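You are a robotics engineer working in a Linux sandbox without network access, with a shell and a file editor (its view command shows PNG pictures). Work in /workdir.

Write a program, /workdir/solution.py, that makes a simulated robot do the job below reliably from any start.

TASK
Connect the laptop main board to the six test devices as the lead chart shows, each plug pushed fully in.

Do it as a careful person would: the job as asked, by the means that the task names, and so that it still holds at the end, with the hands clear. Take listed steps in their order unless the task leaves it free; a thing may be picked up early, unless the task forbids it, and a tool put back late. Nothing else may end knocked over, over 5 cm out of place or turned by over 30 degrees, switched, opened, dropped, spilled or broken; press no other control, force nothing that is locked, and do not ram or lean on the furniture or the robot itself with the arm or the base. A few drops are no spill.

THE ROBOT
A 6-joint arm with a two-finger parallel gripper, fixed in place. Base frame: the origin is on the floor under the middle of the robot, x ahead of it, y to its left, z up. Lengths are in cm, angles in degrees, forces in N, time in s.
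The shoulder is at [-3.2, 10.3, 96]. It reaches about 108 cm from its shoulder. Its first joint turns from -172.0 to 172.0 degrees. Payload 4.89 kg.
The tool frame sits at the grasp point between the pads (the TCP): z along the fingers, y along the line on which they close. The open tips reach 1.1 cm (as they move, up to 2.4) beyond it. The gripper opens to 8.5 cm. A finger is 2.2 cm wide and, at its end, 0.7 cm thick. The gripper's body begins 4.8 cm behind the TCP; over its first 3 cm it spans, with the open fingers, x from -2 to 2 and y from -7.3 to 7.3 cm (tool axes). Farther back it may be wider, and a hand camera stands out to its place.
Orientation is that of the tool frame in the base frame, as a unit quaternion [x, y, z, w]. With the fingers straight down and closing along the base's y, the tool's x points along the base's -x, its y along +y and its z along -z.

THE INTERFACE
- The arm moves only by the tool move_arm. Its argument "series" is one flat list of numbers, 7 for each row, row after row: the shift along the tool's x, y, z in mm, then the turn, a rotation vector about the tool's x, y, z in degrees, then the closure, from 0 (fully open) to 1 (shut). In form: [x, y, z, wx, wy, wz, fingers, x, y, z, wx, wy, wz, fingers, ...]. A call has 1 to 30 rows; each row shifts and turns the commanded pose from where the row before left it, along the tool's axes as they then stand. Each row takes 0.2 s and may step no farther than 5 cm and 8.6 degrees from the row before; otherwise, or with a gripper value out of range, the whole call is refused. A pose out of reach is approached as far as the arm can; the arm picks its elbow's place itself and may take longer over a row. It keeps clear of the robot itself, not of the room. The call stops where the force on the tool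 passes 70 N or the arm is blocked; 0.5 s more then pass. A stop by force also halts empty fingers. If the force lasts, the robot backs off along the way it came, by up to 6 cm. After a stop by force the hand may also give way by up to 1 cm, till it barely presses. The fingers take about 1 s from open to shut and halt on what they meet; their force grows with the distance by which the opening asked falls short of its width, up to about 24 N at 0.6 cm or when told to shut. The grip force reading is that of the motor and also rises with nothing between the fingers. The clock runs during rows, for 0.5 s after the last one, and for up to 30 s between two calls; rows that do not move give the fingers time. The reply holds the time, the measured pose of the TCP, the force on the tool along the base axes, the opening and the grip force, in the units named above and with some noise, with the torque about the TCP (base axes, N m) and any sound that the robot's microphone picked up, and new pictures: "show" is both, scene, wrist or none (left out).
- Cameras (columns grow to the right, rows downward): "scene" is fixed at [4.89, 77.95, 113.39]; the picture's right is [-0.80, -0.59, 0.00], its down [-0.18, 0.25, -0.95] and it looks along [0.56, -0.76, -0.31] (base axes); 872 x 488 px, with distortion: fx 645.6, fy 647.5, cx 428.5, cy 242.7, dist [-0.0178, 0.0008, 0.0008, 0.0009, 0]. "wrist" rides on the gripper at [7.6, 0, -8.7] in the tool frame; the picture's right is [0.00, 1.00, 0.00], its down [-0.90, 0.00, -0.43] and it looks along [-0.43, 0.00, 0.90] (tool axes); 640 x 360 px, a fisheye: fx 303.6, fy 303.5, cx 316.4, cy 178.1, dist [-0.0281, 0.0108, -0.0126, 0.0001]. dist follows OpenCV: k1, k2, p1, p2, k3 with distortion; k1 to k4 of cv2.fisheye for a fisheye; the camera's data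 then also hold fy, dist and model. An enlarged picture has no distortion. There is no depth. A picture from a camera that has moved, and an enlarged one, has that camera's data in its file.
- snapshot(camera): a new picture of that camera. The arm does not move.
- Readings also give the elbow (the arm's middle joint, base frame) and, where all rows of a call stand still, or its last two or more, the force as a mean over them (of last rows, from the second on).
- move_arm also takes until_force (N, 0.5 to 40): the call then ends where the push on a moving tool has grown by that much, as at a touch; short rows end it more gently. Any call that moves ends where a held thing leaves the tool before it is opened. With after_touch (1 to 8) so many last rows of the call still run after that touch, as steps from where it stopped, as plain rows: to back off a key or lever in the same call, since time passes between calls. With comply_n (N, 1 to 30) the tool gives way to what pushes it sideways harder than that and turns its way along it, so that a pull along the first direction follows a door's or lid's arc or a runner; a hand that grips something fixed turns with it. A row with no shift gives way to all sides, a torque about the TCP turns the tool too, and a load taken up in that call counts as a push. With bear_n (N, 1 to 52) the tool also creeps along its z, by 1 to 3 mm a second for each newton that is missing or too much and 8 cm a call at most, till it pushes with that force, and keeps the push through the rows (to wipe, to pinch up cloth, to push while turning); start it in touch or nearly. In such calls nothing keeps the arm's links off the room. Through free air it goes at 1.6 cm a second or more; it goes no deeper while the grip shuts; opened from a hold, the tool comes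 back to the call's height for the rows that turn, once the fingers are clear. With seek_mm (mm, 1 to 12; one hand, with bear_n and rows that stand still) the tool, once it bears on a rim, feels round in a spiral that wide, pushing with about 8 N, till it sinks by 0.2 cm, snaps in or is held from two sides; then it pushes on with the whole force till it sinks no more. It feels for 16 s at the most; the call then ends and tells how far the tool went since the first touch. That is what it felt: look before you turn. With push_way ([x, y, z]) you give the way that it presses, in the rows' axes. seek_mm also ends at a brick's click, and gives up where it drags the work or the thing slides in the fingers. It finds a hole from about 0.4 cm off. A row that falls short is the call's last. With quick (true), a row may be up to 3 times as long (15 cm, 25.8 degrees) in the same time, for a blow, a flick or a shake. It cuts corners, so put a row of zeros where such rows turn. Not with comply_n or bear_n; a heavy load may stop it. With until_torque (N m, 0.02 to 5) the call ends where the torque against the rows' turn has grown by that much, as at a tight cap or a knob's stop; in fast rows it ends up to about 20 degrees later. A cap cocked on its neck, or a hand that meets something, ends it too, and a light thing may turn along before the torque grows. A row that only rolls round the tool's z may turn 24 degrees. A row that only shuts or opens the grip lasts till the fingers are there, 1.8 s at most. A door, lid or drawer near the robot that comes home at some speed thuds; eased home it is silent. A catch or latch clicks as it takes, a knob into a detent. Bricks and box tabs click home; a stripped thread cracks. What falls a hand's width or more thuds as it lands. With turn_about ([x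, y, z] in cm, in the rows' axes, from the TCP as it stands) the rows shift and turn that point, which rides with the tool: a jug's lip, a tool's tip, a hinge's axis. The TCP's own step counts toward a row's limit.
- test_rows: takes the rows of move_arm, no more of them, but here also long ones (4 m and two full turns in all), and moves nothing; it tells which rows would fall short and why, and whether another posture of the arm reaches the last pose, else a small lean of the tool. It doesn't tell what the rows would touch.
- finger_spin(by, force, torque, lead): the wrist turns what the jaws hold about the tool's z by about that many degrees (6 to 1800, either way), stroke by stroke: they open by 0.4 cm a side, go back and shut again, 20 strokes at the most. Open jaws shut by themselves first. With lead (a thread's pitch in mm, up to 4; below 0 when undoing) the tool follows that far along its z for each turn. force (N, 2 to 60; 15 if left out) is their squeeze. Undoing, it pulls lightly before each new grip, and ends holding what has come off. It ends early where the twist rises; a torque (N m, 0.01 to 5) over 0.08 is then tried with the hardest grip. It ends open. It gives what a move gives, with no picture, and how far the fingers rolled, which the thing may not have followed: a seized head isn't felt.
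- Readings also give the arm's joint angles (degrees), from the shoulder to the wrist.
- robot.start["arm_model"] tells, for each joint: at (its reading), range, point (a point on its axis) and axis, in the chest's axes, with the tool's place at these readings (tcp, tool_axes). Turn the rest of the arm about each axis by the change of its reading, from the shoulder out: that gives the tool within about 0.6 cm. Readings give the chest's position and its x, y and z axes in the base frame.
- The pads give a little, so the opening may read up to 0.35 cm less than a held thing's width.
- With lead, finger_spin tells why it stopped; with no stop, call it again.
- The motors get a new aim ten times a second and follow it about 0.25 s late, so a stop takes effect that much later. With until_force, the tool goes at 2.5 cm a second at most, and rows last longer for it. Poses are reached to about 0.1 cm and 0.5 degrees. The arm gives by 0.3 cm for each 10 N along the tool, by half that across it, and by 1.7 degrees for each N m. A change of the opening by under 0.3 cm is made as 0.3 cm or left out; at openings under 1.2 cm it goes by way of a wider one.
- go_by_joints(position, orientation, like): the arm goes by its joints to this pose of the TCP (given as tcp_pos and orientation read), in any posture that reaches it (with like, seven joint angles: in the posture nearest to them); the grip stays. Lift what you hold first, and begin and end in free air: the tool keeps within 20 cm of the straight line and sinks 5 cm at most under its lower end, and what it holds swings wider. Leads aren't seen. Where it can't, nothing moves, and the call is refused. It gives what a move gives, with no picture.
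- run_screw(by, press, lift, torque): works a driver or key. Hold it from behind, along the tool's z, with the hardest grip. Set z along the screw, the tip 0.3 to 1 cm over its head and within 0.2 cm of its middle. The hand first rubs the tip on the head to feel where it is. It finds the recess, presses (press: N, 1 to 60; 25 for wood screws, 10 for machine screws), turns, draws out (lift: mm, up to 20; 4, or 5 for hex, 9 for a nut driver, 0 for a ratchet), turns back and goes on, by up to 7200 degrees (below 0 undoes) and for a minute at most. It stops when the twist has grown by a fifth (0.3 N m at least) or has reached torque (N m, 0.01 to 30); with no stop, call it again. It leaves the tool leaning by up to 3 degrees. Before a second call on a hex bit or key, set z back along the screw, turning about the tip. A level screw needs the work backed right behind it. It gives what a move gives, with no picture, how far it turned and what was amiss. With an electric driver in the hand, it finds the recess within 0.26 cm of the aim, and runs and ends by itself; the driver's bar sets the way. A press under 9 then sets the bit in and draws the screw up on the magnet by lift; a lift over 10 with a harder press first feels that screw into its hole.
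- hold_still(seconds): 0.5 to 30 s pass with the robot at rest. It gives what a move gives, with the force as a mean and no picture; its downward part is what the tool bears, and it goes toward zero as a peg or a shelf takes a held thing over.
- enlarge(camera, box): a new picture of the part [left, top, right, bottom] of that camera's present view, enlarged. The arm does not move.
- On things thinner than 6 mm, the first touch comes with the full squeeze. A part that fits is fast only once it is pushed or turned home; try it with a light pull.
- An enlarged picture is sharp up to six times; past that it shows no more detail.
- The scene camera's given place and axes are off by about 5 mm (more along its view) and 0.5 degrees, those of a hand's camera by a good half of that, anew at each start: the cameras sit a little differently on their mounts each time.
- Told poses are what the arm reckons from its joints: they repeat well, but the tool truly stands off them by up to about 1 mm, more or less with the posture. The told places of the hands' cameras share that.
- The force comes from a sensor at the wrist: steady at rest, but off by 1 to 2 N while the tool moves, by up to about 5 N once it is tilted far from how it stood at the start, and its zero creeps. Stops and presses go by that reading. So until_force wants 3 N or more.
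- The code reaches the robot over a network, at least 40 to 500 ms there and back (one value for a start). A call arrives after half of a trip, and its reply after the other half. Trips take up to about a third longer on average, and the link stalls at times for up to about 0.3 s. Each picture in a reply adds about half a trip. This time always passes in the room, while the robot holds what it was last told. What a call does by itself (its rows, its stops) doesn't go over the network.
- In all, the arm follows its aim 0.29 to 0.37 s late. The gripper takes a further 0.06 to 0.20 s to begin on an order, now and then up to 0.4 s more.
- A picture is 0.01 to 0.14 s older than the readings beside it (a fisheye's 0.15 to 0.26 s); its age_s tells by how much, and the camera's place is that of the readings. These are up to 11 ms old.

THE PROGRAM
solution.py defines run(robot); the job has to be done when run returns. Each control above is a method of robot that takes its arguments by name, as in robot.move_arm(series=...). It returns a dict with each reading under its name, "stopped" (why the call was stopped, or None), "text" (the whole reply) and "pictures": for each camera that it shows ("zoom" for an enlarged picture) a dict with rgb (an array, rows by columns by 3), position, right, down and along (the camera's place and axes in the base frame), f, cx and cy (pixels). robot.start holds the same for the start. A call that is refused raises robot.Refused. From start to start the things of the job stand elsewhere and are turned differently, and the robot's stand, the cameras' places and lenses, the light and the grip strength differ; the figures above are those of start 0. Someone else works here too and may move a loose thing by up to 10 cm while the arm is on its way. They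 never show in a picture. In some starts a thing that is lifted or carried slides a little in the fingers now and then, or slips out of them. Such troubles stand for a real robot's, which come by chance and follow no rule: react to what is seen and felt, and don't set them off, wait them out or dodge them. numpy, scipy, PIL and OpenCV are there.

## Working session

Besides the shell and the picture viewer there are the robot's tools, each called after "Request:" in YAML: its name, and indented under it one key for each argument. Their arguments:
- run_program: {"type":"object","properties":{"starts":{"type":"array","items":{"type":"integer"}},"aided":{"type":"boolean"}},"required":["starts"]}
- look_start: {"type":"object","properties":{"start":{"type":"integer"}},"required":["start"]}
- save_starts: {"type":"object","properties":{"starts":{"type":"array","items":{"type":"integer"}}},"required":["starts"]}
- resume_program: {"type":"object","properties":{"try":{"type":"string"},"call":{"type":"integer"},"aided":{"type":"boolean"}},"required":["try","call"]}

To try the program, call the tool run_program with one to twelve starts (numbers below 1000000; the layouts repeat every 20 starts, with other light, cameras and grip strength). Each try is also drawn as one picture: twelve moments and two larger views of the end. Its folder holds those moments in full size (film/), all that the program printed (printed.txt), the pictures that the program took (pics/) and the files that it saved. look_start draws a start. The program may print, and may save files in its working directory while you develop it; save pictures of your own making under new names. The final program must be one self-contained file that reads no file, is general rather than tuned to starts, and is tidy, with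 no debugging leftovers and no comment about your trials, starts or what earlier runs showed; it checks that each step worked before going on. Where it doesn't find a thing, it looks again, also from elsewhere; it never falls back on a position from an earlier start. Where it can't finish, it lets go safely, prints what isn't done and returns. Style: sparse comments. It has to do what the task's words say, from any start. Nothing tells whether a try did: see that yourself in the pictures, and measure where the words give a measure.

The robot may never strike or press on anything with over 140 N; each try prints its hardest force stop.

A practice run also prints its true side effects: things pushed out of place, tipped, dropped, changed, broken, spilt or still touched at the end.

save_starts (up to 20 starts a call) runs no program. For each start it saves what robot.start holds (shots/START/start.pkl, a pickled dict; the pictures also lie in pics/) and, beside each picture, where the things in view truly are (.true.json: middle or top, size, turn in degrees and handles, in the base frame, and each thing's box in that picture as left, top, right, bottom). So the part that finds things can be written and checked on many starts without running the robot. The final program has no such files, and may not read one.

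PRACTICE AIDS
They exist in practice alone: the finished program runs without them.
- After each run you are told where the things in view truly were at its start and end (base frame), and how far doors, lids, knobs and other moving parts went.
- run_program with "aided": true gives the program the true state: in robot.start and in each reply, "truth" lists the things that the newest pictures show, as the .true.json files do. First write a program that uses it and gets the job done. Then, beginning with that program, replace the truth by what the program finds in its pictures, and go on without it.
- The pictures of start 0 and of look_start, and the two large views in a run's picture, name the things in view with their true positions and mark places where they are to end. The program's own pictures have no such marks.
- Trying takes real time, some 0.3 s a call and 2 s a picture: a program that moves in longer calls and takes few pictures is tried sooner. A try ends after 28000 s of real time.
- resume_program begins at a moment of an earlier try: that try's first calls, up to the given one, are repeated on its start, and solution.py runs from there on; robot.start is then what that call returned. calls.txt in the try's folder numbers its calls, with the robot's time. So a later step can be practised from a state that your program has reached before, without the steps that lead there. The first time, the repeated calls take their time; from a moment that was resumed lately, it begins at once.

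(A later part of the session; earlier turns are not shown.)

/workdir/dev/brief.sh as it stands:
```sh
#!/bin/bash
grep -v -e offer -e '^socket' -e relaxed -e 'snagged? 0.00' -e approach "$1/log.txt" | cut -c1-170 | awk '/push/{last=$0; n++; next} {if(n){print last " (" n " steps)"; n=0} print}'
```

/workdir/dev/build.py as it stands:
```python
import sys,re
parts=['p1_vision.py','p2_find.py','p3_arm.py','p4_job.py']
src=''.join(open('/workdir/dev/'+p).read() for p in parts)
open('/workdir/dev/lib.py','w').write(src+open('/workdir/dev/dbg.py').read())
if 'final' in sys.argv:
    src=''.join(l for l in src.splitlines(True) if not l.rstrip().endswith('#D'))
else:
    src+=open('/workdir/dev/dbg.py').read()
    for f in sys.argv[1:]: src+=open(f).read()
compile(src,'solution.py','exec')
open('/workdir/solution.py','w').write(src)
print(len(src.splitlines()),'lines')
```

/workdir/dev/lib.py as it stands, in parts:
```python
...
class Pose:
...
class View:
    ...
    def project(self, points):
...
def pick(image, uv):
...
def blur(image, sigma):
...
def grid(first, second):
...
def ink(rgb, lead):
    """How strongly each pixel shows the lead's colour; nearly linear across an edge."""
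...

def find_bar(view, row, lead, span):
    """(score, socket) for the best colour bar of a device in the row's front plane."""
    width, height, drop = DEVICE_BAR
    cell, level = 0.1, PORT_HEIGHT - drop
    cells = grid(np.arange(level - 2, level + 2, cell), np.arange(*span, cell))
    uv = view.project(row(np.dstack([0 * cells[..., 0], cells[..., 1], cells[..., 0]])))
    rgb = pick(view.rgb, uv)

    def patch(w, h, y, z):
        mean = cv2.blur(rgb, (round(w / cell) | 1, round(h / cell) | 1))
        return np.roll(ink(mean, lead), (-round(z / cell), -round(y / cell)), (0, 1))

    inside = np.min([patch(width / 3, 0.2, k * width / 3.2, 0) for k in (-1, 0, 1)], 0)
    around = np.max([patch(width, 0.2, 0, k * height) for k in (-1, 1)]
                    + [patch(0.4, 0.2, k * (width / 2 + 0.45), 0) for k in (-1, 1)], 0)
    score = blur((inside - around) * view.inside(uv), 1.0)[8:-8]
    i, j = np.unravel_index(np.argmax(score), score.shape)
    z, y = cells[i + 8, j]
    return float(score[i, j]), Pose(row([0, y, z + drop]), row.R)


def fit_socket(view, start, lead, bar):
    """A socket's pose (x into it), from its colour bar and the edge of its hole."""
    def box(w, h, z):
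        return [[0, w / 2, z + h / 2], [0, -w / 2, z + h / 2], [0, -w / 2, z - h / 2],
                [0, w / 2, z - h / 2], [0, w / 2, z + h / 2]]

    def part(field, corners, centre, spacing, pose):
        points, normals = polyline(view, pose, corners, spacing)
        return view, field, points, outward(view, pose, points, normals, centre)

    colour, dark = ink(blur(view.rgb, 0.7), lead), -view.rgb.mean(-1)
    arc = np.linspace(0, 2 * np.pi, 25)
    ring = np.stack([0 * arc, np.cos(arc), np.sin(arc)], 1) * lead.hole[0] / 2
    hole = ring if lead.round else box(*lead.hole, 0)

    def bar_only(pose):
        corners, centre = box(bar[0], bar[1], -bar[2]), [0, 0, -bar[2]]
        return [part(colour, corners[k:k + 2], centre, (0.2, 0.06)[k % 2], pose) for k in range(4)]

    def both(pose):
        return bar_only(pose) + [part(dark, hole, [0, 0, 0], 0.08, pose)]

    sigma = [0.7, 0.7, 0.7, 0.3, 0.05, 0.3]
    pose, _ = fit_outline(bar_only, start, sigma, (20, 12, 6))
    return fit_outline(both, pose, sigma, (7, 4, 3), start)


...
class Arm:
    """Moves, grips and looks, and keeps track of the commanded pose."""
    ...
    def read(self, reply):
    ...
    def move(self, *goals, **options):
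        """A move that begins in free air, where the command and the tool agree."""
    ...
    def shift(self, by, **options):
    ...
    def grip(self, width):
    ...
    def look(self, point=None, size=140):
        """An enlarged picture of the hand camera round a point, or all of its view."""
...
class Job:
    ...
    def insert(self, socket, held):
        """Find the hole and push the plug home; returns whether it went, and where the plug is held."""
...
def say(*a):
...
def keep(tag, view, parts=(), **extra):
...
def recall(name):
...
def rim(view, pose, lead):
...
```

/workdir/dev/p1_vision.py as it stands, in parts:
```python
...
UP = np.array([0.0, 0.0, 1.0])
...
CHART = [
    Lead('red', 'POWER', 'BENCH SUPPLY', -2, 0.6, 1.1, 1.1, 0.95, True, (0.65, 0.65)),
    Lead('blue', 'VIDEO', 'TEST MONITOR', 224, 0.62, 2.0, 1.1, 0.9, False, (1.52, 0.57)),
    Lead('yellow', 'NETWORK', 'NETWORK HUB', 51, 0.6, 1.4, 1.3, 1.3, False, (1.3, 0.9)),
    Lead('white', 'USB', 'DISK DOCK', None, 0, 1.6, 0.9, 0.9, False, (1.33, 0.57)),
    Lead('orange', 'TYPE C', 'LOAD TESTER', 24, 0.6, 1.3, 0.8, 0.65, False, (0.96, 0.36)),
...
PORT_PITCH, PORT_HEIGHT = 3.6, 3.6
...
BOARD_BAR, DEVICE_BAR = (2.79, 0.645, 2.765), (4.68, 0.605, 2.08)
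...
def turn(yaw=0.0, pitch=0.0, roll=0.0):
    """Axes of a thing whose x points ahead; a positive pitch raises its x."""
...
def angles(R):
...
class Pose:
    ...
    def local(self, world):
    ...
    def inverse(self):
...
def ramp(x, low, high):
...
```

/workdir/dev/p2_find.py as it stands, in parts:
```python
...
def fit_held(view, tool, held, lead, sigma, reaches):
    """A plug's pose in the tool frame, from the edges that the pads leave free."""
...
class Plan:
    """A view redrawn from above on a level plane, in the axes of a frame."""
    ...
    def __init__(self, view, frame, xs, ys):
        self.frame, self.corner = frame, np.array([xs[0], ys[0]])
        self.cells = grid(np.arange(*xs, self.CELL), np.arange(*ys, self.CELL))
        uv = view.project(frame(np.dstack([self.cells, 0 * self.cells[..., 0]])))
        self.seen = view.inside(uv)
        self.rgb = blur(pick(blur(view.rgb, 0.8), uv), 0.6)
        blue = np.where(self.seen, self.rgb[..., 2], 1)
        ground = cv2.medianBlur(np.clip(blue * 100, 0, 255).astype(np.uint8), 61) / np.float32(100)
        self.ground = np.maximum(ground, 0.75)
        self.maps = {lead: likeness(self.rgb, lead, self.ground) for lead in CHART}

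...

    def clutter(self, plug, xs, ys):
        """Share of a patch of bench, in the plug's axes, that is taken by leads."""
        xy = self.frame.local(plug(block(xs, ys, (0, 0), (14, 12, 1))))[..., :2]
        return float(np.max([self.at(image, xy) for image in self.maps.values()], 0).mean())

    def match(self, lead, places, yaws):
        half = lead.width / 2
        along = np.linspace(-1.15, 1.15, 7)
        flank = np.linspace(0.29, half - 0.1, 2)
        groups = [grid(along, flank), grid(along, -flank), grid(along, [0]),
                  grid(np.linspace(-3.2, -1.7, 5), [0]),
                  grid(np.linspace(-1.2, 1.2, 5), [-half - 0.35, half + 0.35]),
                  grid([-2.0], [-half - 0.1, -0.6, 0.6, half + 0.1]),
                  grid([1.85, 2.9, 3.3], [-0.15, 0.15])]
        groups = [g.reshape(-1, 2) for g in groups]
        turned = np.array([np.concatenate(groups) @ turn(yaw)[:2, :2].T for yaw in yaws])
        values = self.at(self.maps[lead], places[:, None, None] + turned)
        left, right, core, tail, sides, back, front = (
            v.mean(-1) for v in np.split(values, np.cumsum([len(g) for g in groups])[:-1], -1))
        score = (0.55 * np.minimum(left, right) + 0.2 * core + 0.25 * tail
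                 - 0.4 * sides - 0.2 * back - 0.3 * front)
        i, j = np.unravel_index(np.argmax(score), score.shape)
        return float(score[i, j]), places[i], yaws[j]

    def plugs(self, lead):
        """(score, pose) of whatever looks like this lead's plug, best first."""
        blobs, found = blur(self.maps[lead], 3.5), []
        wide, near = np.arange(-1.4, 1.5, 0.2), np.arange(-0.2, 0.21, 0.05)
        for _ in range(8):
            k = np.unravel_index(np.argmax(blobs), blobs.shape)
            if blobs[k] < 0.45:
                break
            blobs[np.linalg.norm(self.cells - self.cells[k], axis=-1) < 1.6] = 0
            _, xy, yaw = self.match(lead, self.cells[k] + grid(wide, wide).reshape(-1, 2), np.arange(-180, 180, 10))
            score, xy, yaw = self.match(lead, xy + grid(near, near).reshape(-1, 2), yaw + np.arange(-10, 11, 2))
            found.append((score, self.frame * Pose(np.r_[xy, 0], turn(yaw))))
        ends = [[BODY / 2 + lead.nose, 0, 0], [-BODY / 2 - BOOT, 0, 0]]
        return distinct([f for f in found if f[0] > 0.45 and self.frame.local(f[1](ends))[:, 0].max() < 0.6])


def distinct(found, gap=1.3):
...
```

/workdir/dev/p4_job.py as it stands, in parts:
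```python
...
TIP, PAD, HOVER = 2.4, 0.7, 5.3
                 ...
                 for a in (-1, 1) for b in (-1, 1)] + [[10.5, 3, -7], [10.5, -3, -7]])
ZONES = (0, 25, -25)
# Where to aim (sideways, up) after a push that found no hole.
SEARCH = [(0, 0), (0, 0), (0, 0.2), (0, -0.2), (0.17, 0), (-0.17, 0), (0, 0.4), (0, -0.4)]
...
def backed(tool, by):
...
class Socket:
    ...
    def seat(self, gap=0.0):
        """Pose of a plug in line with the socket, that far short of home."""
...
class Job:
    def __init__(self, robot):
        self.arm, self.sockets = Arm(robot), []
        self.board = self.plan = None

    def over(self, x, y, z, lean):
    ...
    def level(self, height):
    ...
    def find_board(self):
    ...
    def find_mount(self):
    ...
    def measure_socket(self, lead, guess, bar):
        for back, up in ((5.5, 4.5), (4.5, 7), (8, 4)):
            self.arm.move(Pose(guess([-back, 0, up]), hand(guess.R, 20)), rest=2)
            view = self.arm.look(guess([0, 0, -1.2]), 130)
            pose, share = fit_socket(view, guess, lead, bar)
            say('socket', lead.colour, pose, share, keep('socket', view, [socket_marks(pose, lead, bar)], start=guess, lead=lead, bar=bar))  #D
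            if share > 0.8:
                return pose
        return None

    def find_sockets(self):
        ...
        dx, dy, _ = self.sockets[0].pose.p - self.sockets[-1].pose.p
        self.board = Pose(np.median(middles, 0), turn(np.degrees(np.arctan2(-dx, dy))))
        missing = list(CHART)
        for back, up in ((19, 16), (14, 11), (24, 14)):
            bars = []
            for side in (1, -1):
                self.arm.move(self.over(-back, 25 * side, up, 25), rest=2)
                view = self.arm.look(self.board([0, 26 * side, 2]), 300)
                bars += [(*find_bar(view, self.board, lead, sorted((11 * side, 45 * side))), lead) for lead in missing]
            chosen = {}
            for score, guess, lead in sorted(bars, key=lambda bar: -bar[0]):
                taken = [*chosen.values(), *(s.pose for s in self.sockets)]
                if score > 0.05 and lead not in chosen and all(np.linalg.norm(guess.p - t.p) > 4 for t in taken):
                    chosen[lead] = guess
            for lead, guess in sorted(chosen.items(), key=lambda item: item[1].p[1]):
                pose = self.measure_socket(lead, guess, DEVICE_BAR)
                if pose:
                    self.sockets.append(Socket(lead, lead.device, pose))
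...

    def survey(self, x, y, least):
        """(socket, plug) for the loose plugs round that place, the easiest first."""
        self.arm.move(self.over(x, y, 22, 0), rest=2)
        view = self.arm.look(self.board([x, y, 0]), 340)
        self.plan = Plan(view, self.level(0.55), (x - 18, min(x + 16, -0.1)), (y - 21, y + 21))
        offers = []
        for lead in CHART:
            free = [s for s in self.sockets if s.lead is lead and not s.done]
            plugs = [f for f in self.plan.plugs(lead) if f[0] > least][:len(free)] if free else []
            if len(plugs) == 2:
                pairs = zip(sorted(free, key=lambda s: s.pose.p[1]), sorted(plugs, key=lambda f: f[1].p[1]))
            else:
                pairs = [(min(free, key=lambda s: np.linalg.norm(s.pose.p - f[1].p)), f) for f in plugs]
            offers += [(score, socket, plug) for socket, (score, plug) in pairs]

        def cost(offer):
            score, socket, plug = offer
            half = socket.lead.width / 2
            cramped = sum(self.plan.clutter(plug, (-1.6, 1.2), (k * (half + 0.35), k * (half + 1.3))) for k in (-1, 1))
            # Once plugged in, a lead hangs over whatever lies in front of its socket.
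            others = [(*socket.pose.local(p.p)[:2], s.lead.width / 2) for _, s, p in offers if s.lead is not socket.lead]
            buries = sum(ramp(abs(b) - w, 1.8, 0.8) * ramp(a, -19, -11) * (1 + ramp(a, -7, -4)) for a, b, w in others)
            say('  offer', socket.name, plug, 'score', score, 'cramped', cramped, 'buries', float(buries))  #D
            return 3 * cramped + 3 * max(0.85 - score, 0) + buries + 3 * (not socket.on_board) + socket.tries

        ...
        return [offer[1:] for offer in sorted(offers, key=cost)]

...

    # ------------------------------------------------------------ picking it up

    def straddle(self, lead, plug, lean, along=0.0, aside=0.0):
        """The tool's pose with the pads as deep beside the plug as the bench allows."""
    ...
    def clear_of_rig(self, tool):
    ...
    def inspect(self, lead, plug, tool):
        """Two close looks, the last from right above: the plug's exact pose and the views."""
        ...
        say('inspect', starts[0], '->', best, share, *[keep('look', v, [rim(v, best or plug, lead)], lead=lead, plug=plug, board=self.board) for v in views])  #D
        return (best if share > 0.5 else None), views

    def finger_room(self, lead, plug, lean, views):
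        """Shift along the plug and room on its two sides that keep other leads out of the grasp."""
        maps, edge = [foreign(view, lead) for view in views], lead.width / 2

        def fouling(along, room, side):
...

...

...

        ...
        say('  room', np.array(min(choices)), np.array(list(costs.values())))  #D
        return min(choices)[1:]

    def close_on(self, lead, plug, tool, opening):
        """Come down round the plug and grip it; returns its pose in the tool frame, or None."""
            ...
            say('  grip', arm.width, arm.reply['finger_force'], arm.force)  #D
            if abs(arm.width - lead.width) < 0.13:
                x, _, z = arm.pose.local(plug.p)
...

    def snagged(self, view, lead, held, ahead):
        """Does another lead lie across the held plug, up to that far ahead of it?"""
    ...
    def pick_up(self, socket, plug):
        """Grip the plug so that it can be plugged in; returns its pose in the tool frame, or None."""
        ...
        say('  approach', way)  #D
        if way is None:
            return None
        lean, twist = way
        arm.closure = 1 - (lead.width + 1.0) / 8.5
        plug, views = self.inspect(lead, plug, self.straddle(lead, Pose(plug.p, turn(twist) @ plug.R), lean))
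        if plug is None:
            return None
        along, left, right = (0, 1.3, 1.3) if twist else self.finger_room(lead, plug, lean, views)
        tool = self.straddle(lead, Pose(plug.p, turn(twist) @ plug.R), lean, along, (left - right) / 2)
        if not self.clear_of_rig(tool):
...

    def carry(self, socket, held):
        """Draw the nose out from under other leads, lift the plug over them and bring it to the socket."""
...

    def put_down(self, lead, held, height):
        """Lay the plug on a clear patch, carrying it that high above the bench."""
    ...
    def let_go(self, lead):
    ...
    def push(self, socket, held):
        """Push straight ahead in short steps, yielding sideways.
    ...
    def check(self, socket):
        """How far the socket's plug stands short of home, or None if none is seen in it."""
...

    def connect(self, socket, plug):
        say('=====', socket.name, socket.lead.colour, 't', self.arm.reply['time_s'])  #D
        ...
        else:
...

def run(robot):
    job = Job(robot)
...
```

View /workdir/v/a.png

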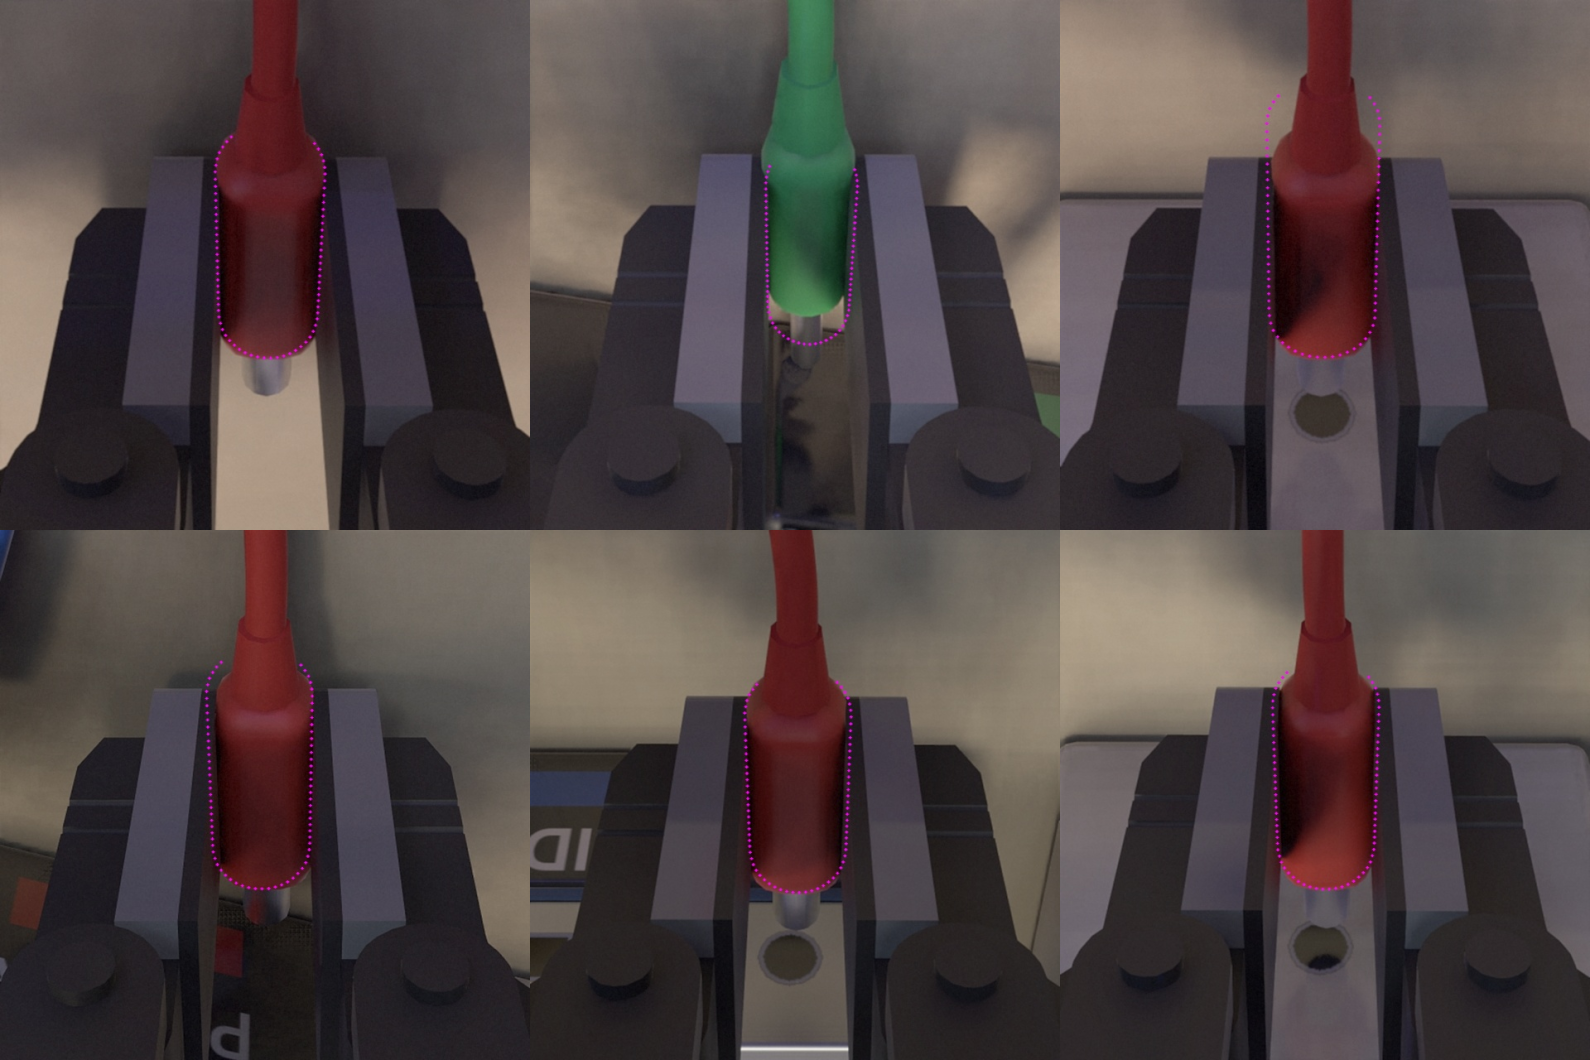

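```bash
cd /workdir && python3 - <<'E'
import re
p='dev/p2_find.py'; s=open(p).read()
a=s.index('def find_bar('); b=s.index('def fit_socket(')
s=s[:a]+'''def find_bar(view, row, lead, bar, span):
    """(score, socket) for the best colour bar in the front plane of a row of sockets."""
    width, height, drop = bar
    cell, margin = 0.1, width / 2 + 0.8
    cells = grid(np.arange(-2.3, 2.3, cell), np.arange(span[0] - margin, span[1] + margin, cell))
    uv = view.project(row(np.dstack([0 * cells[..., 0], cells[..., 1], cells[..., 0] - drop])))
    rgb = pick(view.rgb, uv)

    def patch(w, h, y, z):
        mean = cv2.blur(rgb, (round(w / cell) | 1, round(h / cell) | 1))
        return np.roll(ink(mean, lead), (-round(z / cell), -round(y / cell)), (0, 1))

    inside = np.min([patch(width / 3, 0.2, k * width / 3.2, 0) for k in (-1, 0, 1)], 0)
    around = np.max([patch(width, 0.2, 0, k * height) for k in (-1, 1)]
                    + [patch(0.3, 0.2, k * (width / 2 + 0.35), 0) for k in (-1, 1)], 0)
    core = np.s_[8:-8, round(margin / cell):-round(margin / cell)]
    score = blur((inside - around) * view.inside(uv), 1.0)[core]
    k = np.unravel_index(np.argmax(score), score.shape)
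    z, y = cells[core][k]
    return float(score[k]), Pose(row([0, y, z]), row.R)


'''+s[b:]
open(p,'w').write(s)
E
python3 dev/build.py && python3 - <<'E'
import sys,glob; sys.path.insert(0,'/workdir/dev')
from lib import *
for f in sorted(glob.glob('/workdir/runs/012_start2/*socket.pkl'))+sorted(glob.glob('/workdir/runs/012_start15/*socket.pkl')):
    v,e=recall(f)
    sc,g=find_bar(v,e['start'],e['lead'],e['bar'],(-1.6,1.6))
    # slide along the sight line so the start stays near the guess
    pose,share=fit_socket(v,g,e['lead'],e['bar'])
    say(f[-25:],e['lead'].colour,sc,e['start'].p,g.p,pose.p,share)
E
```

```text
1017 lines
12_start2/d002_socket.pkl red 0.23 [75.  16.4 77.6] [75.   16.21 77.  ] [74.15 16.17 77.66] 1.00
12_start2/d003_socket.pkl red 0.23 [75.  16.4 77.6] [75.   16.21 76.8 ] [74.21 16.19 77.6 ] 1.00
12_start2/d004_socket.pkl red 0.25 [75.  16.4 77.6] [75.   16.21 77.1 ] [74.12 16.18 77.67] 1.00
12_start2/d005_socket.pkl blue 0.25 [75.  12.8 77.6] [75.   12.61 76.9 ] [74.18 12.57 77.6 ] 1.00
12_start2/d006_socket.pkl blue 0.29 [75.  12.8 77.6] [75.   12.61 76.8 ] [74.26 12.57 77.56] 1.00
12_start2/d007_socket.pkl blue 0.29 [75.  12.8 77.6] [75.   12.61 77.1 ] [74.17 12.57 77.67] 1.00
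12_start2/d008_socket.pkl yellow 0.18 [75.   9.2 77.6] [75.    9.01 77.  ] [74.16  8.98 77.64] 0.96
12_start2/d009_socket.pkl yellow 0.20 [75.   9.2 77.6] [75.    9.01 76.8 ] [74.22  8.97 77.58] 1.00
12_start2/d010_socket.pkl yellow 0.17 [75.   9.2 77.6] [75.    9.01 77.2 ] [74.12  8.96 77.65] 0.93
12_start2/d011_socket.pkl white 0.42 [75.   5.6 77.6] [75.    5.41 76.9 ] [74.16  5.36 77.65] 1.00
12_start2/d012_socket.pkl white 0.43 [75.   5.6 77.6] [75.    5.41 76.7 ] [74.19  5.37 77.59] 1.00
12_start2/d013_socket.pkl white 0.41 [75.   5.6 77.6] [75.    5.41 77.1 ] [74.14  5.36 77.67] 1.00
12_start2/d014_socket.pkl orange 0.29 [75.   2.  77.6] [75.    1.81 76.9 ] [74.16  1.77 77.62] 1.00
12_start2/d015_socket.pkl orange 0.29 [75.   2.  77.6] [75.    1.81 76.8 ] [74.22  1.77 77.6 ] 1.00
12_start2/d016_socket.pkl green 0.14 [75.  -1.6 77.6] [75.   -1.79 77.  ] [74.14 -1.84 77.66] 1.00
12_start2/d017_socket.pkl white 0.72 [ 74.18 -27.32  77.65] [ 74.18 -27.26  77.65] [ 74.04 -27.28  77.7 ] 1.00
12_start2/d018_socket.pkl orange 0.33 [ 74.17 -18.62  77.65] [ 74.17 -18.56  77.65] [ 74.17 -18.56  77.63] 1.00
12_start2/d019_socket.pkl green 0.17 [74.17 -9.82 77.75] [74.17 -9.86 77.65] [74.07 -9.87 77.72] 1.00
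12_start2/d020_socket.pkl red 0.26 [74.13 24.18 77.65] [74.13 24.14 77.75] [74.2  24.18 77.65] 1.00
12_start2/d021_socket.pkl blue 0.30 [74.12 32.88 77.75] [74.12 32.84 77.65] [74.11 32.88 77.69] 1.00
12_start2/d022_socket.pkl yellow 0.29 [74.12 41.58 77.85] [74.12 41.54 77.75] [74.16 41.59 77.67] 1.00
2_start15/d002_socket.pkl red 0.28 [89.  25.8 77.6] [89.   26.01 77.6 ] [88.97 26.04 77.59] 1.00
2_start15/d003_socket.pkl blue 0.37 [89.  22.2 77.6] [89.   22.51 77.5 ] [88.99 22.45 77.56] 1.00
2_start15/d004_socket.pkl yellow 0.39 [89.  18.6 77.6] [89.   18.81 77.6 ] [88.96 18.84 77.57] 1.00
2_start15/d005_socket.pkl white 0.52 [89.  15.  77.6] [89.   15.21 77.5 ] [88.93 15.25 77.59] 1.00
2_start15/d006_socket.pkl orange 0.42 [89.  11.4 77.6] [89.   11.71 77.5 ] [88.93 11.66 77.59] 1.00
2_start15/d007_socket.pkl green 0.19 [89.   7.8 77.6] [89.    8.01 77.5 ] [88.9   8.06 77.58] 0.97
2_start15/d008_socket.pkl white 0.78 [ 88.82 -17.36  77.58] [ 88.82 -17.3   77.68] [ 88.84 -17.33  77.62] 1.00
2_start15/d009_socket.pkl orange 0.41 [88.85 -8.76 77.58] [88.85 -8.6  77.58] [88.95 -8.63 77.55] 1.00
2_start15/d010_socket.pkl green 0.22 [88.88  0.04 77.48] [88.88  0.   77.58] [88.88  0.06 77.62] 1.00
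2_start15/d011_socket.pkl red 0.29 [89.01 33.94 77.58] [89.01 34.   77.58] [89.06 34.01 77.57] 1.00
2_start15/d012_socket.pkl blue 0.41 [89.04 42.64 77.58] [89.04 42.7  77.58] [89.   42.73 77.61] 1.00
2_start15/d013_socket.pkl yellow 0.40 [89.07 51.34 77.48] [89.07 51.4  77.58] [89.08 51.45 77.58] 1.00
```

```bash
cd /workdir && cp -r dev /tmp/dev_012 && python3 - <<'E'
p='dev/p4_job.py'; s=open(p).read()
def rep(a,b):
    global s
    assert s.count(a)==1,(s.count(a),a)
    s=s.replace(a,b)
def cut(a,b,new):
    global s
    i=s.index(a); j=s.index(b,i)
    s=s[:i]+new+s[j:]

rep("ZONES = (0, 25, -25)\n","""# Where to look from (board axes), how plug-like a thing must be, and how many tries a socket gets.
ROUNDS = [([(-13, 25), (-13, 0), (-13, -25)], 0.68, 4),
          ([(-11, 34), (-11, 12), (-11, -12), (-11, -34)], 0.55, 7),
          ([(-20, 22), (-20, 0), (-20, -22)], 0.5, 9)]
""")
rep("""        self.arm, self.sockets = Arm(robot), []
        self.board = self.plan = None
""","""        self.arm, self.board = Arm(robot), None
        self.sockets, self.plans, self.mirages = [], [], []
""")
rep("""            view = self.arm.look(guess([0, 0, -1.2]), 130)
            pose, share = fit_socket(view, guess, lead, bar)
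""","""            view = self.arm.look(guess([0, 0, -1.2]), 130)
            _, start = find_bar(view, guess, lead, bar, (-1.6, 1.6))
            pose, share = fit_socket(view, start, lead, bar)
""")
rep("""                bars += [(*find_bar(view, self.board, lead, sorted((11 * side, 45 * side))), lead) for lead in missing]
""","""                row, span = self.level(PORT_HEIGHT), sorted((13 * side, 42 * side))
                bars += [(*find_bar(view, row, lead, DEVICE_BAR, span), lead) for lead in missing]
""")
cut("    def survey(self","    # ------------------------------------------------------------ picking it up",'''    def clutter(self, plug, xs, ys):
        plan = min(self.plans, key=lambda plan: np.linalg.norm(plan.middle - plug.p))
        return plan.clutter(plug, xs, ys)

    def survey(self, places, least):
        """(socket, plug) for the loose plugs on the bench, the easiest first."""
        self.plans, offers = [], []
        for x, y in sorted(places, key=lambda place: place[1] * -np.sign(self.board.local(self.arm.pose.p)[1])):
            self.arm.move(self.over(x, y, 22, 0), rest=2)
            view = self.arm.look(self.board([x, y, 0]), 340)
            self.plans.append(Plan(view, self.level(0.55), (x - 18, min(x + 16, -0.1)), (y - 21, y + 21)))
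            self.plans[-1].view = view  #D
        for lead in CHART:
            free = sorted((s for s in self.sockets if s.lead is lead and not s.done), key=lambda s: s.pose.p[1])
            if not free:
                continue
            plugs = distinct([(score - 0.003 * np.linalg.norm(plug.p - plan.middle), plug)
                              for plan in self.plans for score, plug in plan.plugs(lead) if score > least])
            plugs = [f for f in plugs if all(np.linalg.norm(f[1].p - p) > 1.5 for l, p in self.mirages if l is lead)]
            plugs = sorted(plugs[:len(free)], key=lambda f: f[1].p[1])
            if len(plugs) == len(free):
                offers += [(score, socket, plug) for socket, (score, plug) in zip(free, plugs)]
            else:
                offers += [(score - 1, min(free, key=lambda s: abs(s.pose.p[1] - plug.p[1])), plug)
                           for score, plug in plugs]

        def cost(offer):
            score, socket, plug = offer
            half = socket.lead.width / 2
            cramped = sum(self.clutter(plug, (-1.6, 1.2), (k * (half + 0.1), k * (half + 1.3))) for k in (-1, 1))
            # Once plugged in, a lead hangs over whatever lies in front of its socket.
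            others = [(*socket.pose.local(p.p)[:2], s.lead.width / 2) for _, s, p in offers if s.lead is not socket.lead]
            buries = sum(ramp(abs(b) - w, 1.8, 0.8) * ramp(a, -19, -11) * (1 + ramp(a, -7, -4)) for a, b, w in others)
            say('  offer', socket.name, plug, 'score', score, 'cramped', cramped, 'buries', float(buries))  #D
            return 3 * cramped + 3 * max(0.85 - score, 0) + buries + 3 * (not socket.on_board) + socket.tries

        say(*[keep('plan', plan.view, [rim(plan.view, p, s.lead) for _, s, p in offers], board=self.board) for plan in self.plans])  #D
        return [offer[1:] for offer in sorted(offers, key=cost)]

    def free_spot(self, lead, near):
        """A clear patch of bench near a place, for a plug to lie on facing the sockets."""
        y = self.board.local(near)[1]
        spots = [Pose(self.board([a, np.clip(y + b, -36, 35), lead.height / 2]), self.board.R)
                 for a in np.arange(-16, -6.9, 1.5) for b in np.arange(-8, 8.1, 0.5)]
        return min(spots, key=lambda spot: self.clutter(spot, (-2.5, 3), (-2.3, 2.3))
                   + 0.006 * np.linalg.norm(spot.p - near))

''')
rep('''        """Shift along the plug and room on its two sides that keep other leads out of the grasp."""''',
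    '''        """Shift along the plug and room on its two sides that keep other leads out of the grasp.

        The last value tells how much more the left finger is hindered than the right one."""''')
rep("""        return min(choices)[1:]
""","""        _, along, left, right = min(choices)
        return along, left, right, costs[along, left, 1] - costs[along, right, -1]

    def drag_clear(self, lead, plug, lean, side):
        \"\"\"Slide a hemmed-in plug back and to one side under the shut fingertips.\"\"\"
        arm = self.arm
        tool = self.straddle(lead, plug, lean, 0.8, side * max(PAD - lead.width / 2 + 0.1, 0))
        top = Pose(tool.p + lead.height * UP, tool.R)
        arm.grip(0)
        arm.move(backed(top, 3), Pose(top.p + 0.6 * UP, top.R), step=1.5, rest=2)
        arm.shift(-1.2 * UP, step=0.2, until_force=4)
        say('  drag from', arm.pose.p - top.p, arm.force)  #D
        for _ in range(4):  #D
            arm.shift(turn(angles(plug.R)[0]) @ [-2.0, 2.5 * side, 0] / 4, step=0.5, rest=2)  #D
            say('  drag', arm.pose.p - top.p, arm.force, keep('drag', arm.look(plug.p, 170)))  #D
        arm.shift(3 * UP, step=1.5)
""")
rep("            if abs(arm.width - lead.width) < 0.13:","            if abs(arm.width - lead.width) < 0.2:")
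cut("        along, left, right = (0, 1.3","    def carry(",'''        along, left, right, hindered = (0, 1.3, 1.3, 0) if twist else self.finger_room(lead, plug, lean, views)
        tool = self.straddle(lead, Pose(plug.p, turn(twist) @ plug.R), lean, along, (left - right) / 2)
        if not self.clear_of_rig(tool):
            return None
        held = self.close_on(lead, plug, tool, lead.width + left + right)
        if held is None:
            if abs(hindered) > 0.15:
                self.drag_clear(lead, plug, lean, -np.sign(hindered))
            return None
        view = arm.look(plug.p, 120)
        seen, share = fit_held(view, arm.pose, held, lead, [0.5, 0.2, 0.5, 0.3, 8, 0.3], (16, 10, 6, 4, 3))  #D
        say('  at grip', held.inverse() * seen, share, keep('grip', view, [rim(view, arm.pose * seen, lead)], lead=lead, tool=arm.pose, held=held))  #D
        if twist or abs(arm.width - lead.width) > 0.075 or self.snagged(view, lead, held, 0):
            self.put_down(lead, held, 0.7)
            return None
        return held

''')
rep("""        if plug is None:
            return None
        along""","""        if plug is None:
            return None
        along""")
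rep("""        plug, views = self.inspect(lead, plug, self.straddle(lead, Pose(plug.p, turn(twist) @ plug.R), lean))
        if plug is None:
            return None
""","""        plug, views = self.inspect(lead, plug, self.straddle(lead, Pose(plug.p, turn(twist) @ plug.R), lean))
        if plug is None:
            return None
        socket.tries += 1
""")
rep("""        if way is None:
            return None
        lean, twist = way
""","""        if way is None:
            self.mirages.append((lead, plug.p))
            return None
        lean, twist = way
""")
rep("""        return (best if share > 0.5 else None), views
""","""        if share > 0.5:
            return best, views
        self.mirages.append((lead, plug.p))
        return None, views
""")
cut("    def connect(self","def run(robot)",'''    def confirm(self, socket):
        """See that the socket's plug is fully in, and press it home where it is not."""
        lead, gap = socket.lead, self.check(socket)
        for _ in range(2):
            if gap is None or gap < 0.15:
                break
            plug = socket.seat(gap)
            held = self.close_on(lead, plug, self.straddle(lead, plug, 13), lead.width + 1.0)
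            if held is not None:
                self.push(socket, held)
                self.let_go(lead)
            gap = self.check(socket)
        socket.done = gap is not None and gap < 0.3

    def connect(self, socket, plug):
        say('=====', socket.name, socket.lead.colour, 't', self.arm.reply['time_s'])  #D
        held = self.pick_up(socket, plug)
        if held is None:
            return
        home = self.carry(socket, held)
        if home:
            home, held = self.insert(socket, held)
        if home:
            self.let_go(socket.lead)
            self.confirm(socket)
        else:
            self.put_down(socket.lead, held, PORT_HEIGHT + 1.2)

    def connect_all(self):
        for places, least, patience in ROUNDS:
            self.mirages = []
            while not all(s.done for s in self.sockets):
                offers = [o for o in self.survey(places, least) if o[0].tries < patience]
                if not offers or len(self.mirages) > 12:
                    break
                self.connect(*offers[0])

    def work(self):
        self.find_board()
        self.find_mount()
        self.find_sockets()
        self.connect_all()
        self.arm.move(self.over(-15, 0, 22, 0))


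''')
open(p,'w').write(s)
p='dev/p2_find.py'; s=open(p).read()
rep("""        self.frame, self.corner = frame, np.array([xs[0], ys[0]])
""","""        self.frame, self.corner = frame, np.array([xs[0], ys[0]])
        self.middle = frame([np.mean(xs), np.mean(ys), 0])
""")
open(p,'w').write(s)
E
cat > dev/resume.py <<'E'


def restore(robot, folder, done):
    import re
    robot.start = dict(robot.start, pictures=robot.snapshot(camera='wrist')['pictures'])
    job = Job(robot)
    log = open(f'/workdir/runs/{folder}/log.txt').read().splitlines()
    nums = lambda l: [float(x) for x in re.findall(r'-?\d+\.?\d*', re.sub(r'd\d+_\w+', '', l))]
    m = max((nums(l) for l in log if l.startswith('mount')), key=lambda m: m[3])
    job.arm.mount, job.arm.balance = np.array(m[:3]), np.array(m[4:7])
    b = nums([l for l in log if l.startswith('board')][-1])
    job.board = Pose(np.array(b[:3]), turn(*b[3:6]))
    for l in log:
        if l.startswith('socket') and nums(l)[6] > 0.8:
            lead = next(c for c in CHART if c.colour == l.split()[1]); n = nums(l)
            name = lead.port if abs(n[1] - b[1]) < 11 else lead.device
            job.sockets.append(Socket(lead, name, Pose(np.array(n[:3]), turn(*n[3:6])), done(name)))
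    job.arm.closure = 1 - job.arm.width / 8.5 if job.arm.reply['finger_force'] < 10 else 1.0
    return job
E
cat > /tmp/r1.py <<'E'


def run(robot):
    job = restore(robot, '012_start9', lambda n: n not in ('AUDIO', 'LOAD TESTER', 'DISK DOCK'))
    del ROUNDS[1:]
    job.connect_all()
    print([(s.name, s.done, s.tries) for s in job.sockets])
E
python3 dev/build.py dev/resume.py /tmp/r1.py
```

```text
1099 lines
```

Request:
resume_program:
  try: "012_start9"
  call: 403

```text
start 9: the program ran to its end; ended at 862 s after 246 calls; force stops 0; side effects: none; picture: runs/013_start9/film.png
truly, at the start (base frame, cm): red test lead middle [64.1, 28.0, 74.3]; red plug middle [71.9, 27.3, 74.5], turned -58.0 degrees; red plug middle [67.7, 34.0, 74.5], turned -58.0 degrees; blue test lead middle [57.2, 36.1, 74.2]; blue plug middle [65.4, 24.2, 74.5], turned -101.0 degrees; blue plug middle [69.3, 44.1, 74.5], turned -101.0 degrees; yellow test lead middle [56.2, 34.6, 74.2]; yellow plug middle [72.2, 20.0, 74.6], turned -83.0 degrees; yellow plug middle [68.4, 52.4, 74.6], turned -83.0 degrees; white test lead middle [52.1, 1.3, 73.4]; white plug middle [68.0, 15.5, 74.4], turned -98.0 degrees; white plug middle [63.7, -16.8, 74.4], turned -98.0 degrees; orange test lead middle [61.7, -2.1, 74.2]; orange plug middle [69.1, 10.2, 74.4], turned -76.0 degrees; orange plug middle [74.1, -9.4, 74.4], turned -76.0 degrees; green test lead middle [64.7, 0.1, 74.3]
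truly, at the end (base frame, cm): red test lead middle [71.4, 30.9, 77.0]; red plug middle [77.7, 26.2, 77.6], turned -90.0 degrees; red plug middle [77.7, 34.2, 77.6], turned -90.0 degrees; blue test lead middle [67.6, 32.7, 75.6]; blue plug middle [77.6, 22.6, 77.6], turned -90.0 degrees; blue plug middle [77.6, 42.9, 77.6], turned -90.0 degrees; yellow test lead middle [63.7, 34.6, 75.2]; yellow plug middle [77.8, 19.0, 77.6], turned -90.0 degrees; yellow plug middle [77.8, 51.6, 77.7], turned -90.0 degrees; white test lead middle [63.7, -0.2, 75.3]; white plug middle [77.7, 15.4, 77.6], turned -90.0 degrees; white plug middle [77.7, -17.2, 77.6], turned -90.0 degrees; orange test lead middle [65.9, 1.9, 75.0]; orange plug middle [77.5, 11.8, 77.6], turned -90.0 degrees; orange plug middle [74.2, -9.6, 74.4], turned -96.0 degrees; green test lead middle [70.6, -3.3, 75.7]
[('POWER', True, 0), ('VIDEO', True, 0), ('NETWORK', True, 0), ('USB', True, 0), ('TYPE C', True, 0), ('AUDIO', False, 4), ('DISK DOCK', np.True_, 1), ('LOAD TESTER', False, 4), ('TEST SPEAKER', True, 0), ('BENCH SUPPLY', True, 0), ('TEST MONITOR', True, 0), ('NETWORK HUB', True, 0)]
```

```bash
cd /workdir && dev/brief.sh runs/013_start9 | head -90; python3 dev/mont.py v/a.png 4 400 $(ls runs/013_start9/*drag.jpg | head -16)
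```

```text
d001_plan d002_plan d003_plan
===== AUDIO green t 539.80
inspect [75.52 -8.01 74.4 ][-8.3 -0.   0. ] -> [75.44 -7.99 74.49][-7.1 -2.3  0. ] 0.85 d004_look d005_look
  room [ 0.85 -0.45  0.5   0.25] [0.   1.21 0.   0.95 0.   1.18 0.   0.78]
STOP stopped in row 4: the force on the tool changed by as much as was asked; the commanded pose now lies on the row's line, as far along as the tool got [74.33 -7.74 77.
  down [-0.14 -0.    0.73] [0.6 1.4 1.4] 1.88
STOP stopped in row 7: the force on the tool changed by as much as was asked; the commanded pose now lies on the row's line, as far along as the tool got [75.72 -7.67 77.
  drag from [-0.02  0.   -0.07] [0.4 1.  0.9]
  drag [-0.33  0.61 -0.05] [-0.17  0.88 -0.11] d006_drag
  drag [-0.82  1.23 -0.05] [ 0.66  0.67 -0.47] d007_drag
  drag [-1.19  1.95 -0.07] [ 0.44  0.95 -0.18] d008_drag
  drag [-1.6   2.67 -0.06] [ 0.21  0.77 -0.35] d009_drag
d010_plan d011_plan d012_plan
===== DISK DOCK white t 574.10
inspect [ 63.77 -16.85  74.4 ][-8.3 -0.   0. ] -> [ 63.68 -16.81  74.35][-7.7  0.1 -0.1] 1.00 d013_look d014_look
  room [0.  0.  0.5 0.5] [0. 0. 0. 0. 0. 0. 0. 0.]
  down [ 0.04 -0.    0.04] [ 0.4  1.3 -0.5] 2.60
  grip 1.59 34.80 [ 0.36  1.27 -0.28]
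  at grip [-0.02 -0.    0.04][-0.   0.2 -0. ] 1.00 d015_grip
  in hand [-0.01  0.07  0.  ][-0.   0.7 -0. ] 1.00 d016_hand
    push [-0.   -0.08] -0.15 [-19.41   2.26   2.09] True 1.59 (6 steps)
check DISK DOCK -0.03 [ 0.03 -0.02 -0.01][ 0.1 -0.6  0. ] 0.95 d017_check
d018_plan d019_plan d020_plan
===== AUDIO green t 619.20
inspect [75.67 -8.16 74.4 ][-10.3  -0.    0. ] -> [75.44 -8.11 74.5 ][-9.2 -0.3  0. ] 0.79 d021_look d022_look
  room [ 1.12 -0.45  0.5   0.25] [0.02 1.26 0.02 1.1  0.   1.29 0.   1.05]
STOP stopped in row 5: the force on the tool changed by as much as was asked; the commanded pose now lies on the row's line, as far along as the tool got [74.26 -7.79 77.
  down [-0.14  0.03  0.76] [-0.1  1.   0.6] 1.88
STOP stopped in row 7: the force on the tool changed by as much as was asked; the commanded pose now lies on the row's line, as far along as the tool got [75.71 -7.71 77.
  drag from [ 0.04  0.09 -0.08] [-0.1  1.1  0.2]
  drag [-0.35  0.71 -0.06] [ 0.11  0.99 -0.28] d023_drag
  drag [-0.74  1.4  -0.06] [-0.04  1.1  -0.68] d024_drag
  drag [-1.16  2.1  -0.07] [ 0.12  1.12 -0.58] d025_drag
  drag [-1.51  2.75 -0.08] [-0.15  1.26 -0.79] d026_drag
d027_plan d028_plan d029_plan
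===== AUDIO green t 653.20
inspect [75.57 -8.16 74.4 ][-8.3 -0.   0. ] -> [75.48 -8.15 74.52][-9.3 -1.  -0. ] 0.79 d030_look d031_look
  room [ 1.28 -0.45  0.5   0.25] [0.02 1.37 0.04 1.26 0.   1.4  0.   1.21]
STOP stopped in row 5: the force on the tool changed by as much as was asked; the commanded pose now lies on the row's line, as far along as the tool got [74.35 -7.83 77.
  down [-0.11  0.03  0.76] [0.1 1.7 0.9] 1.88
STOP stopped in row 6: the force on the tool changed by as much as was asked; the commanded pose now lies on the row's line, as far along as the tool got [75.7  -7.78 77.
  drag from [-0.03  0.06 -0.08] [0.2 1.3 0.4]
  drag [-0.49  0.72 -0.07] [-0.18  1.1  -0.61] d032_drag
  drag [-0.86  1.39 -0.09] [-0.01  1.18 -0.42] d033_drag
  drag [-1.26  2.05 -0.08] [-0.01  0.85 -0.24] d034_drag
  drag [-1.61  2.76 -0.07] [ 0.01  1.12 -0.59] d035_drag
d036_plan d037_plan d038_plan
===== AUDIO green t 687.60
inspect [75.52 -8.21 74.4 ][-10.3  -0.    0. ] -> [75.51 -8.21 74.5 ][-9.6 -1.   0. ] 0.77 d039_look d040_look
  room [ 1.33 -0.45  0.5   0.25] [0.06 1.38 0.12 1.34 0.   1.41 0.   1.26]
STOP stopped in row 5: the force on the tool changed by as much as was asked; the commanded pose now lies on the row's line, as far along as the tool got [74.36 -7.95 77.
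  down [-0.14 -0.03  0.75] [0.2 1.7 1. ] 1.88
STOP stopped in row 6: the force on the tool changed by as much as was asked; the commanded pose now lies on the row's line, as far along as the tool got [75.76 -7.86 77.
  drag from [-0.01  0.04 -0.07] [ 0.1  1.1 -0.3]
  drag [-0.4   0.72 -0.07] [-0.18  1.31 -0.79] d041_drag
  drag [-0.79  1.4  -0.11] [-0.12  0.9  -0.62] d042_drag
  drag [-1.16  2.07 -0.07] [-0.02  1.11 -0.8 ] d043_drag
  drag [-1.55  2.75 -0.12] [-0.12  1.36 -0.74] d044_drag
d045_plan d046_plan d047_plan
===== LOAD TESTER orange t 722.00
inspect [74.66 -9.41 74.35][-6.3 -0.   0. ] -> [74.38 -9.38 74.39][-4.7 -1.7  1.2] 1.00 d048_look d049_look
  room [ 1.32 -0.45  0.5   0.5 ] [1.38 0.   1.51 0.   1.27 0.   1.31 0.  ]
STOP stopped in row 4: the force on the tool changed by as much as was asked; the commanded pose now lies on the row's line, as far along as the tool got [73.26 -9.3  77.
  down [-0.11 -0.    0.53] [-0.4  1.1  0.5] 2.32
STOP stopped in row 7: the force on the tool changed by as much as was asked; the commanded pose now lies on the row's line, as far along as the tool got [74.58 -9.55 77.
  drag from [-0.02 -0.   -0.06] [ 0.   1.2 -0.1]
  drag [-0.57 -0.59 -0.07] [-0.13  1.31 -0.67] d050_drag
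  drag [-1.03 -1.15 -0.05] [-0.12  1.26 -0.78] d051_drag
  drag [-1.63 -1.67 -0.05] [ 0.07  1.26 -0.92] d052_drag
  drag [-2.17 -2.34 -0.07] [-0.17  1.17 -0.85] d053_drag
d054_plan d055_plan d056_plan
===== LOAD TESTER orange t 757.10
inspect [74.56 -9.46 74.35][-4.3 -0.   0. ] -> [74.35 -9.45 74.38][-4.8 -1.5  0.8] 1.00 d057_look d058_look
  room [ 1.29 -0.45  0.5   0.5 ] [1.35 0.   1.46 0.   1.24 0.   1.29 0.  ]
STOP stopped in row 4: the force on the tool changed by as much as was asked; the commanded pose now lies on the row's line, as far along as the tool got [73.3  -9.38 77.
  down [-0.02 -0.02  0.53] [-0.4  1.3  0.3] 2.32
STOP stopped in row 7: the force on the tool changed by as much as was asked; the commanded pose now lies on the row's line, as far along as the tool got [74.5  -9.61 77.
  drag from [-0.06  0.   -0.06] [-0.1  1.   0.3]
  drag [-0.56 -0.57 -0.08] [-0.03  1.02 -0.65] d059_drag
  drag [-1.1  -1.14 -0.08] [-0.25  0.92 -0.83] d060_drag
  drag [-1.66 -1.71 -0.07] [-0.11  1.2  -0.71] d061_drag
  drag [-2.24 -2.29 -0.09] [-0.17  0.96 -0.86] d062_drag
d063_plan d064_plan d065_plan
===== LOAD TESTER orange t 792.10
inspect [74.41 -9.46 74.35][-4.3 -0.   0. ] -> [74.37 -9.47 74.35][-5.  -1.3  1.2] 1.00 d066_look d067_look
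  room [ 1.24 -0.45  0.5   0.5 ] [1.33 0.   1.44 0.   1.2  0.   1.24 0.  ]
STOP stopped in row 4: the force on the tool changed by as much as was asked; the commanded pose now lies on the row's line, as far along as the tool got [73.33 -9.41 77.
  down [-0.   -0.03  0.51] [-0.5  1.5  0.2] 2.28
STOP stopped in row 6: the force on the tool changed by as much as was asked; the commanded pose now lies on the row's line, as far along as the tool got [74.5  -9.58 77.
  drag from [-0.06  0.06 -0.08] [-0.1  0.9 -0.3]
```

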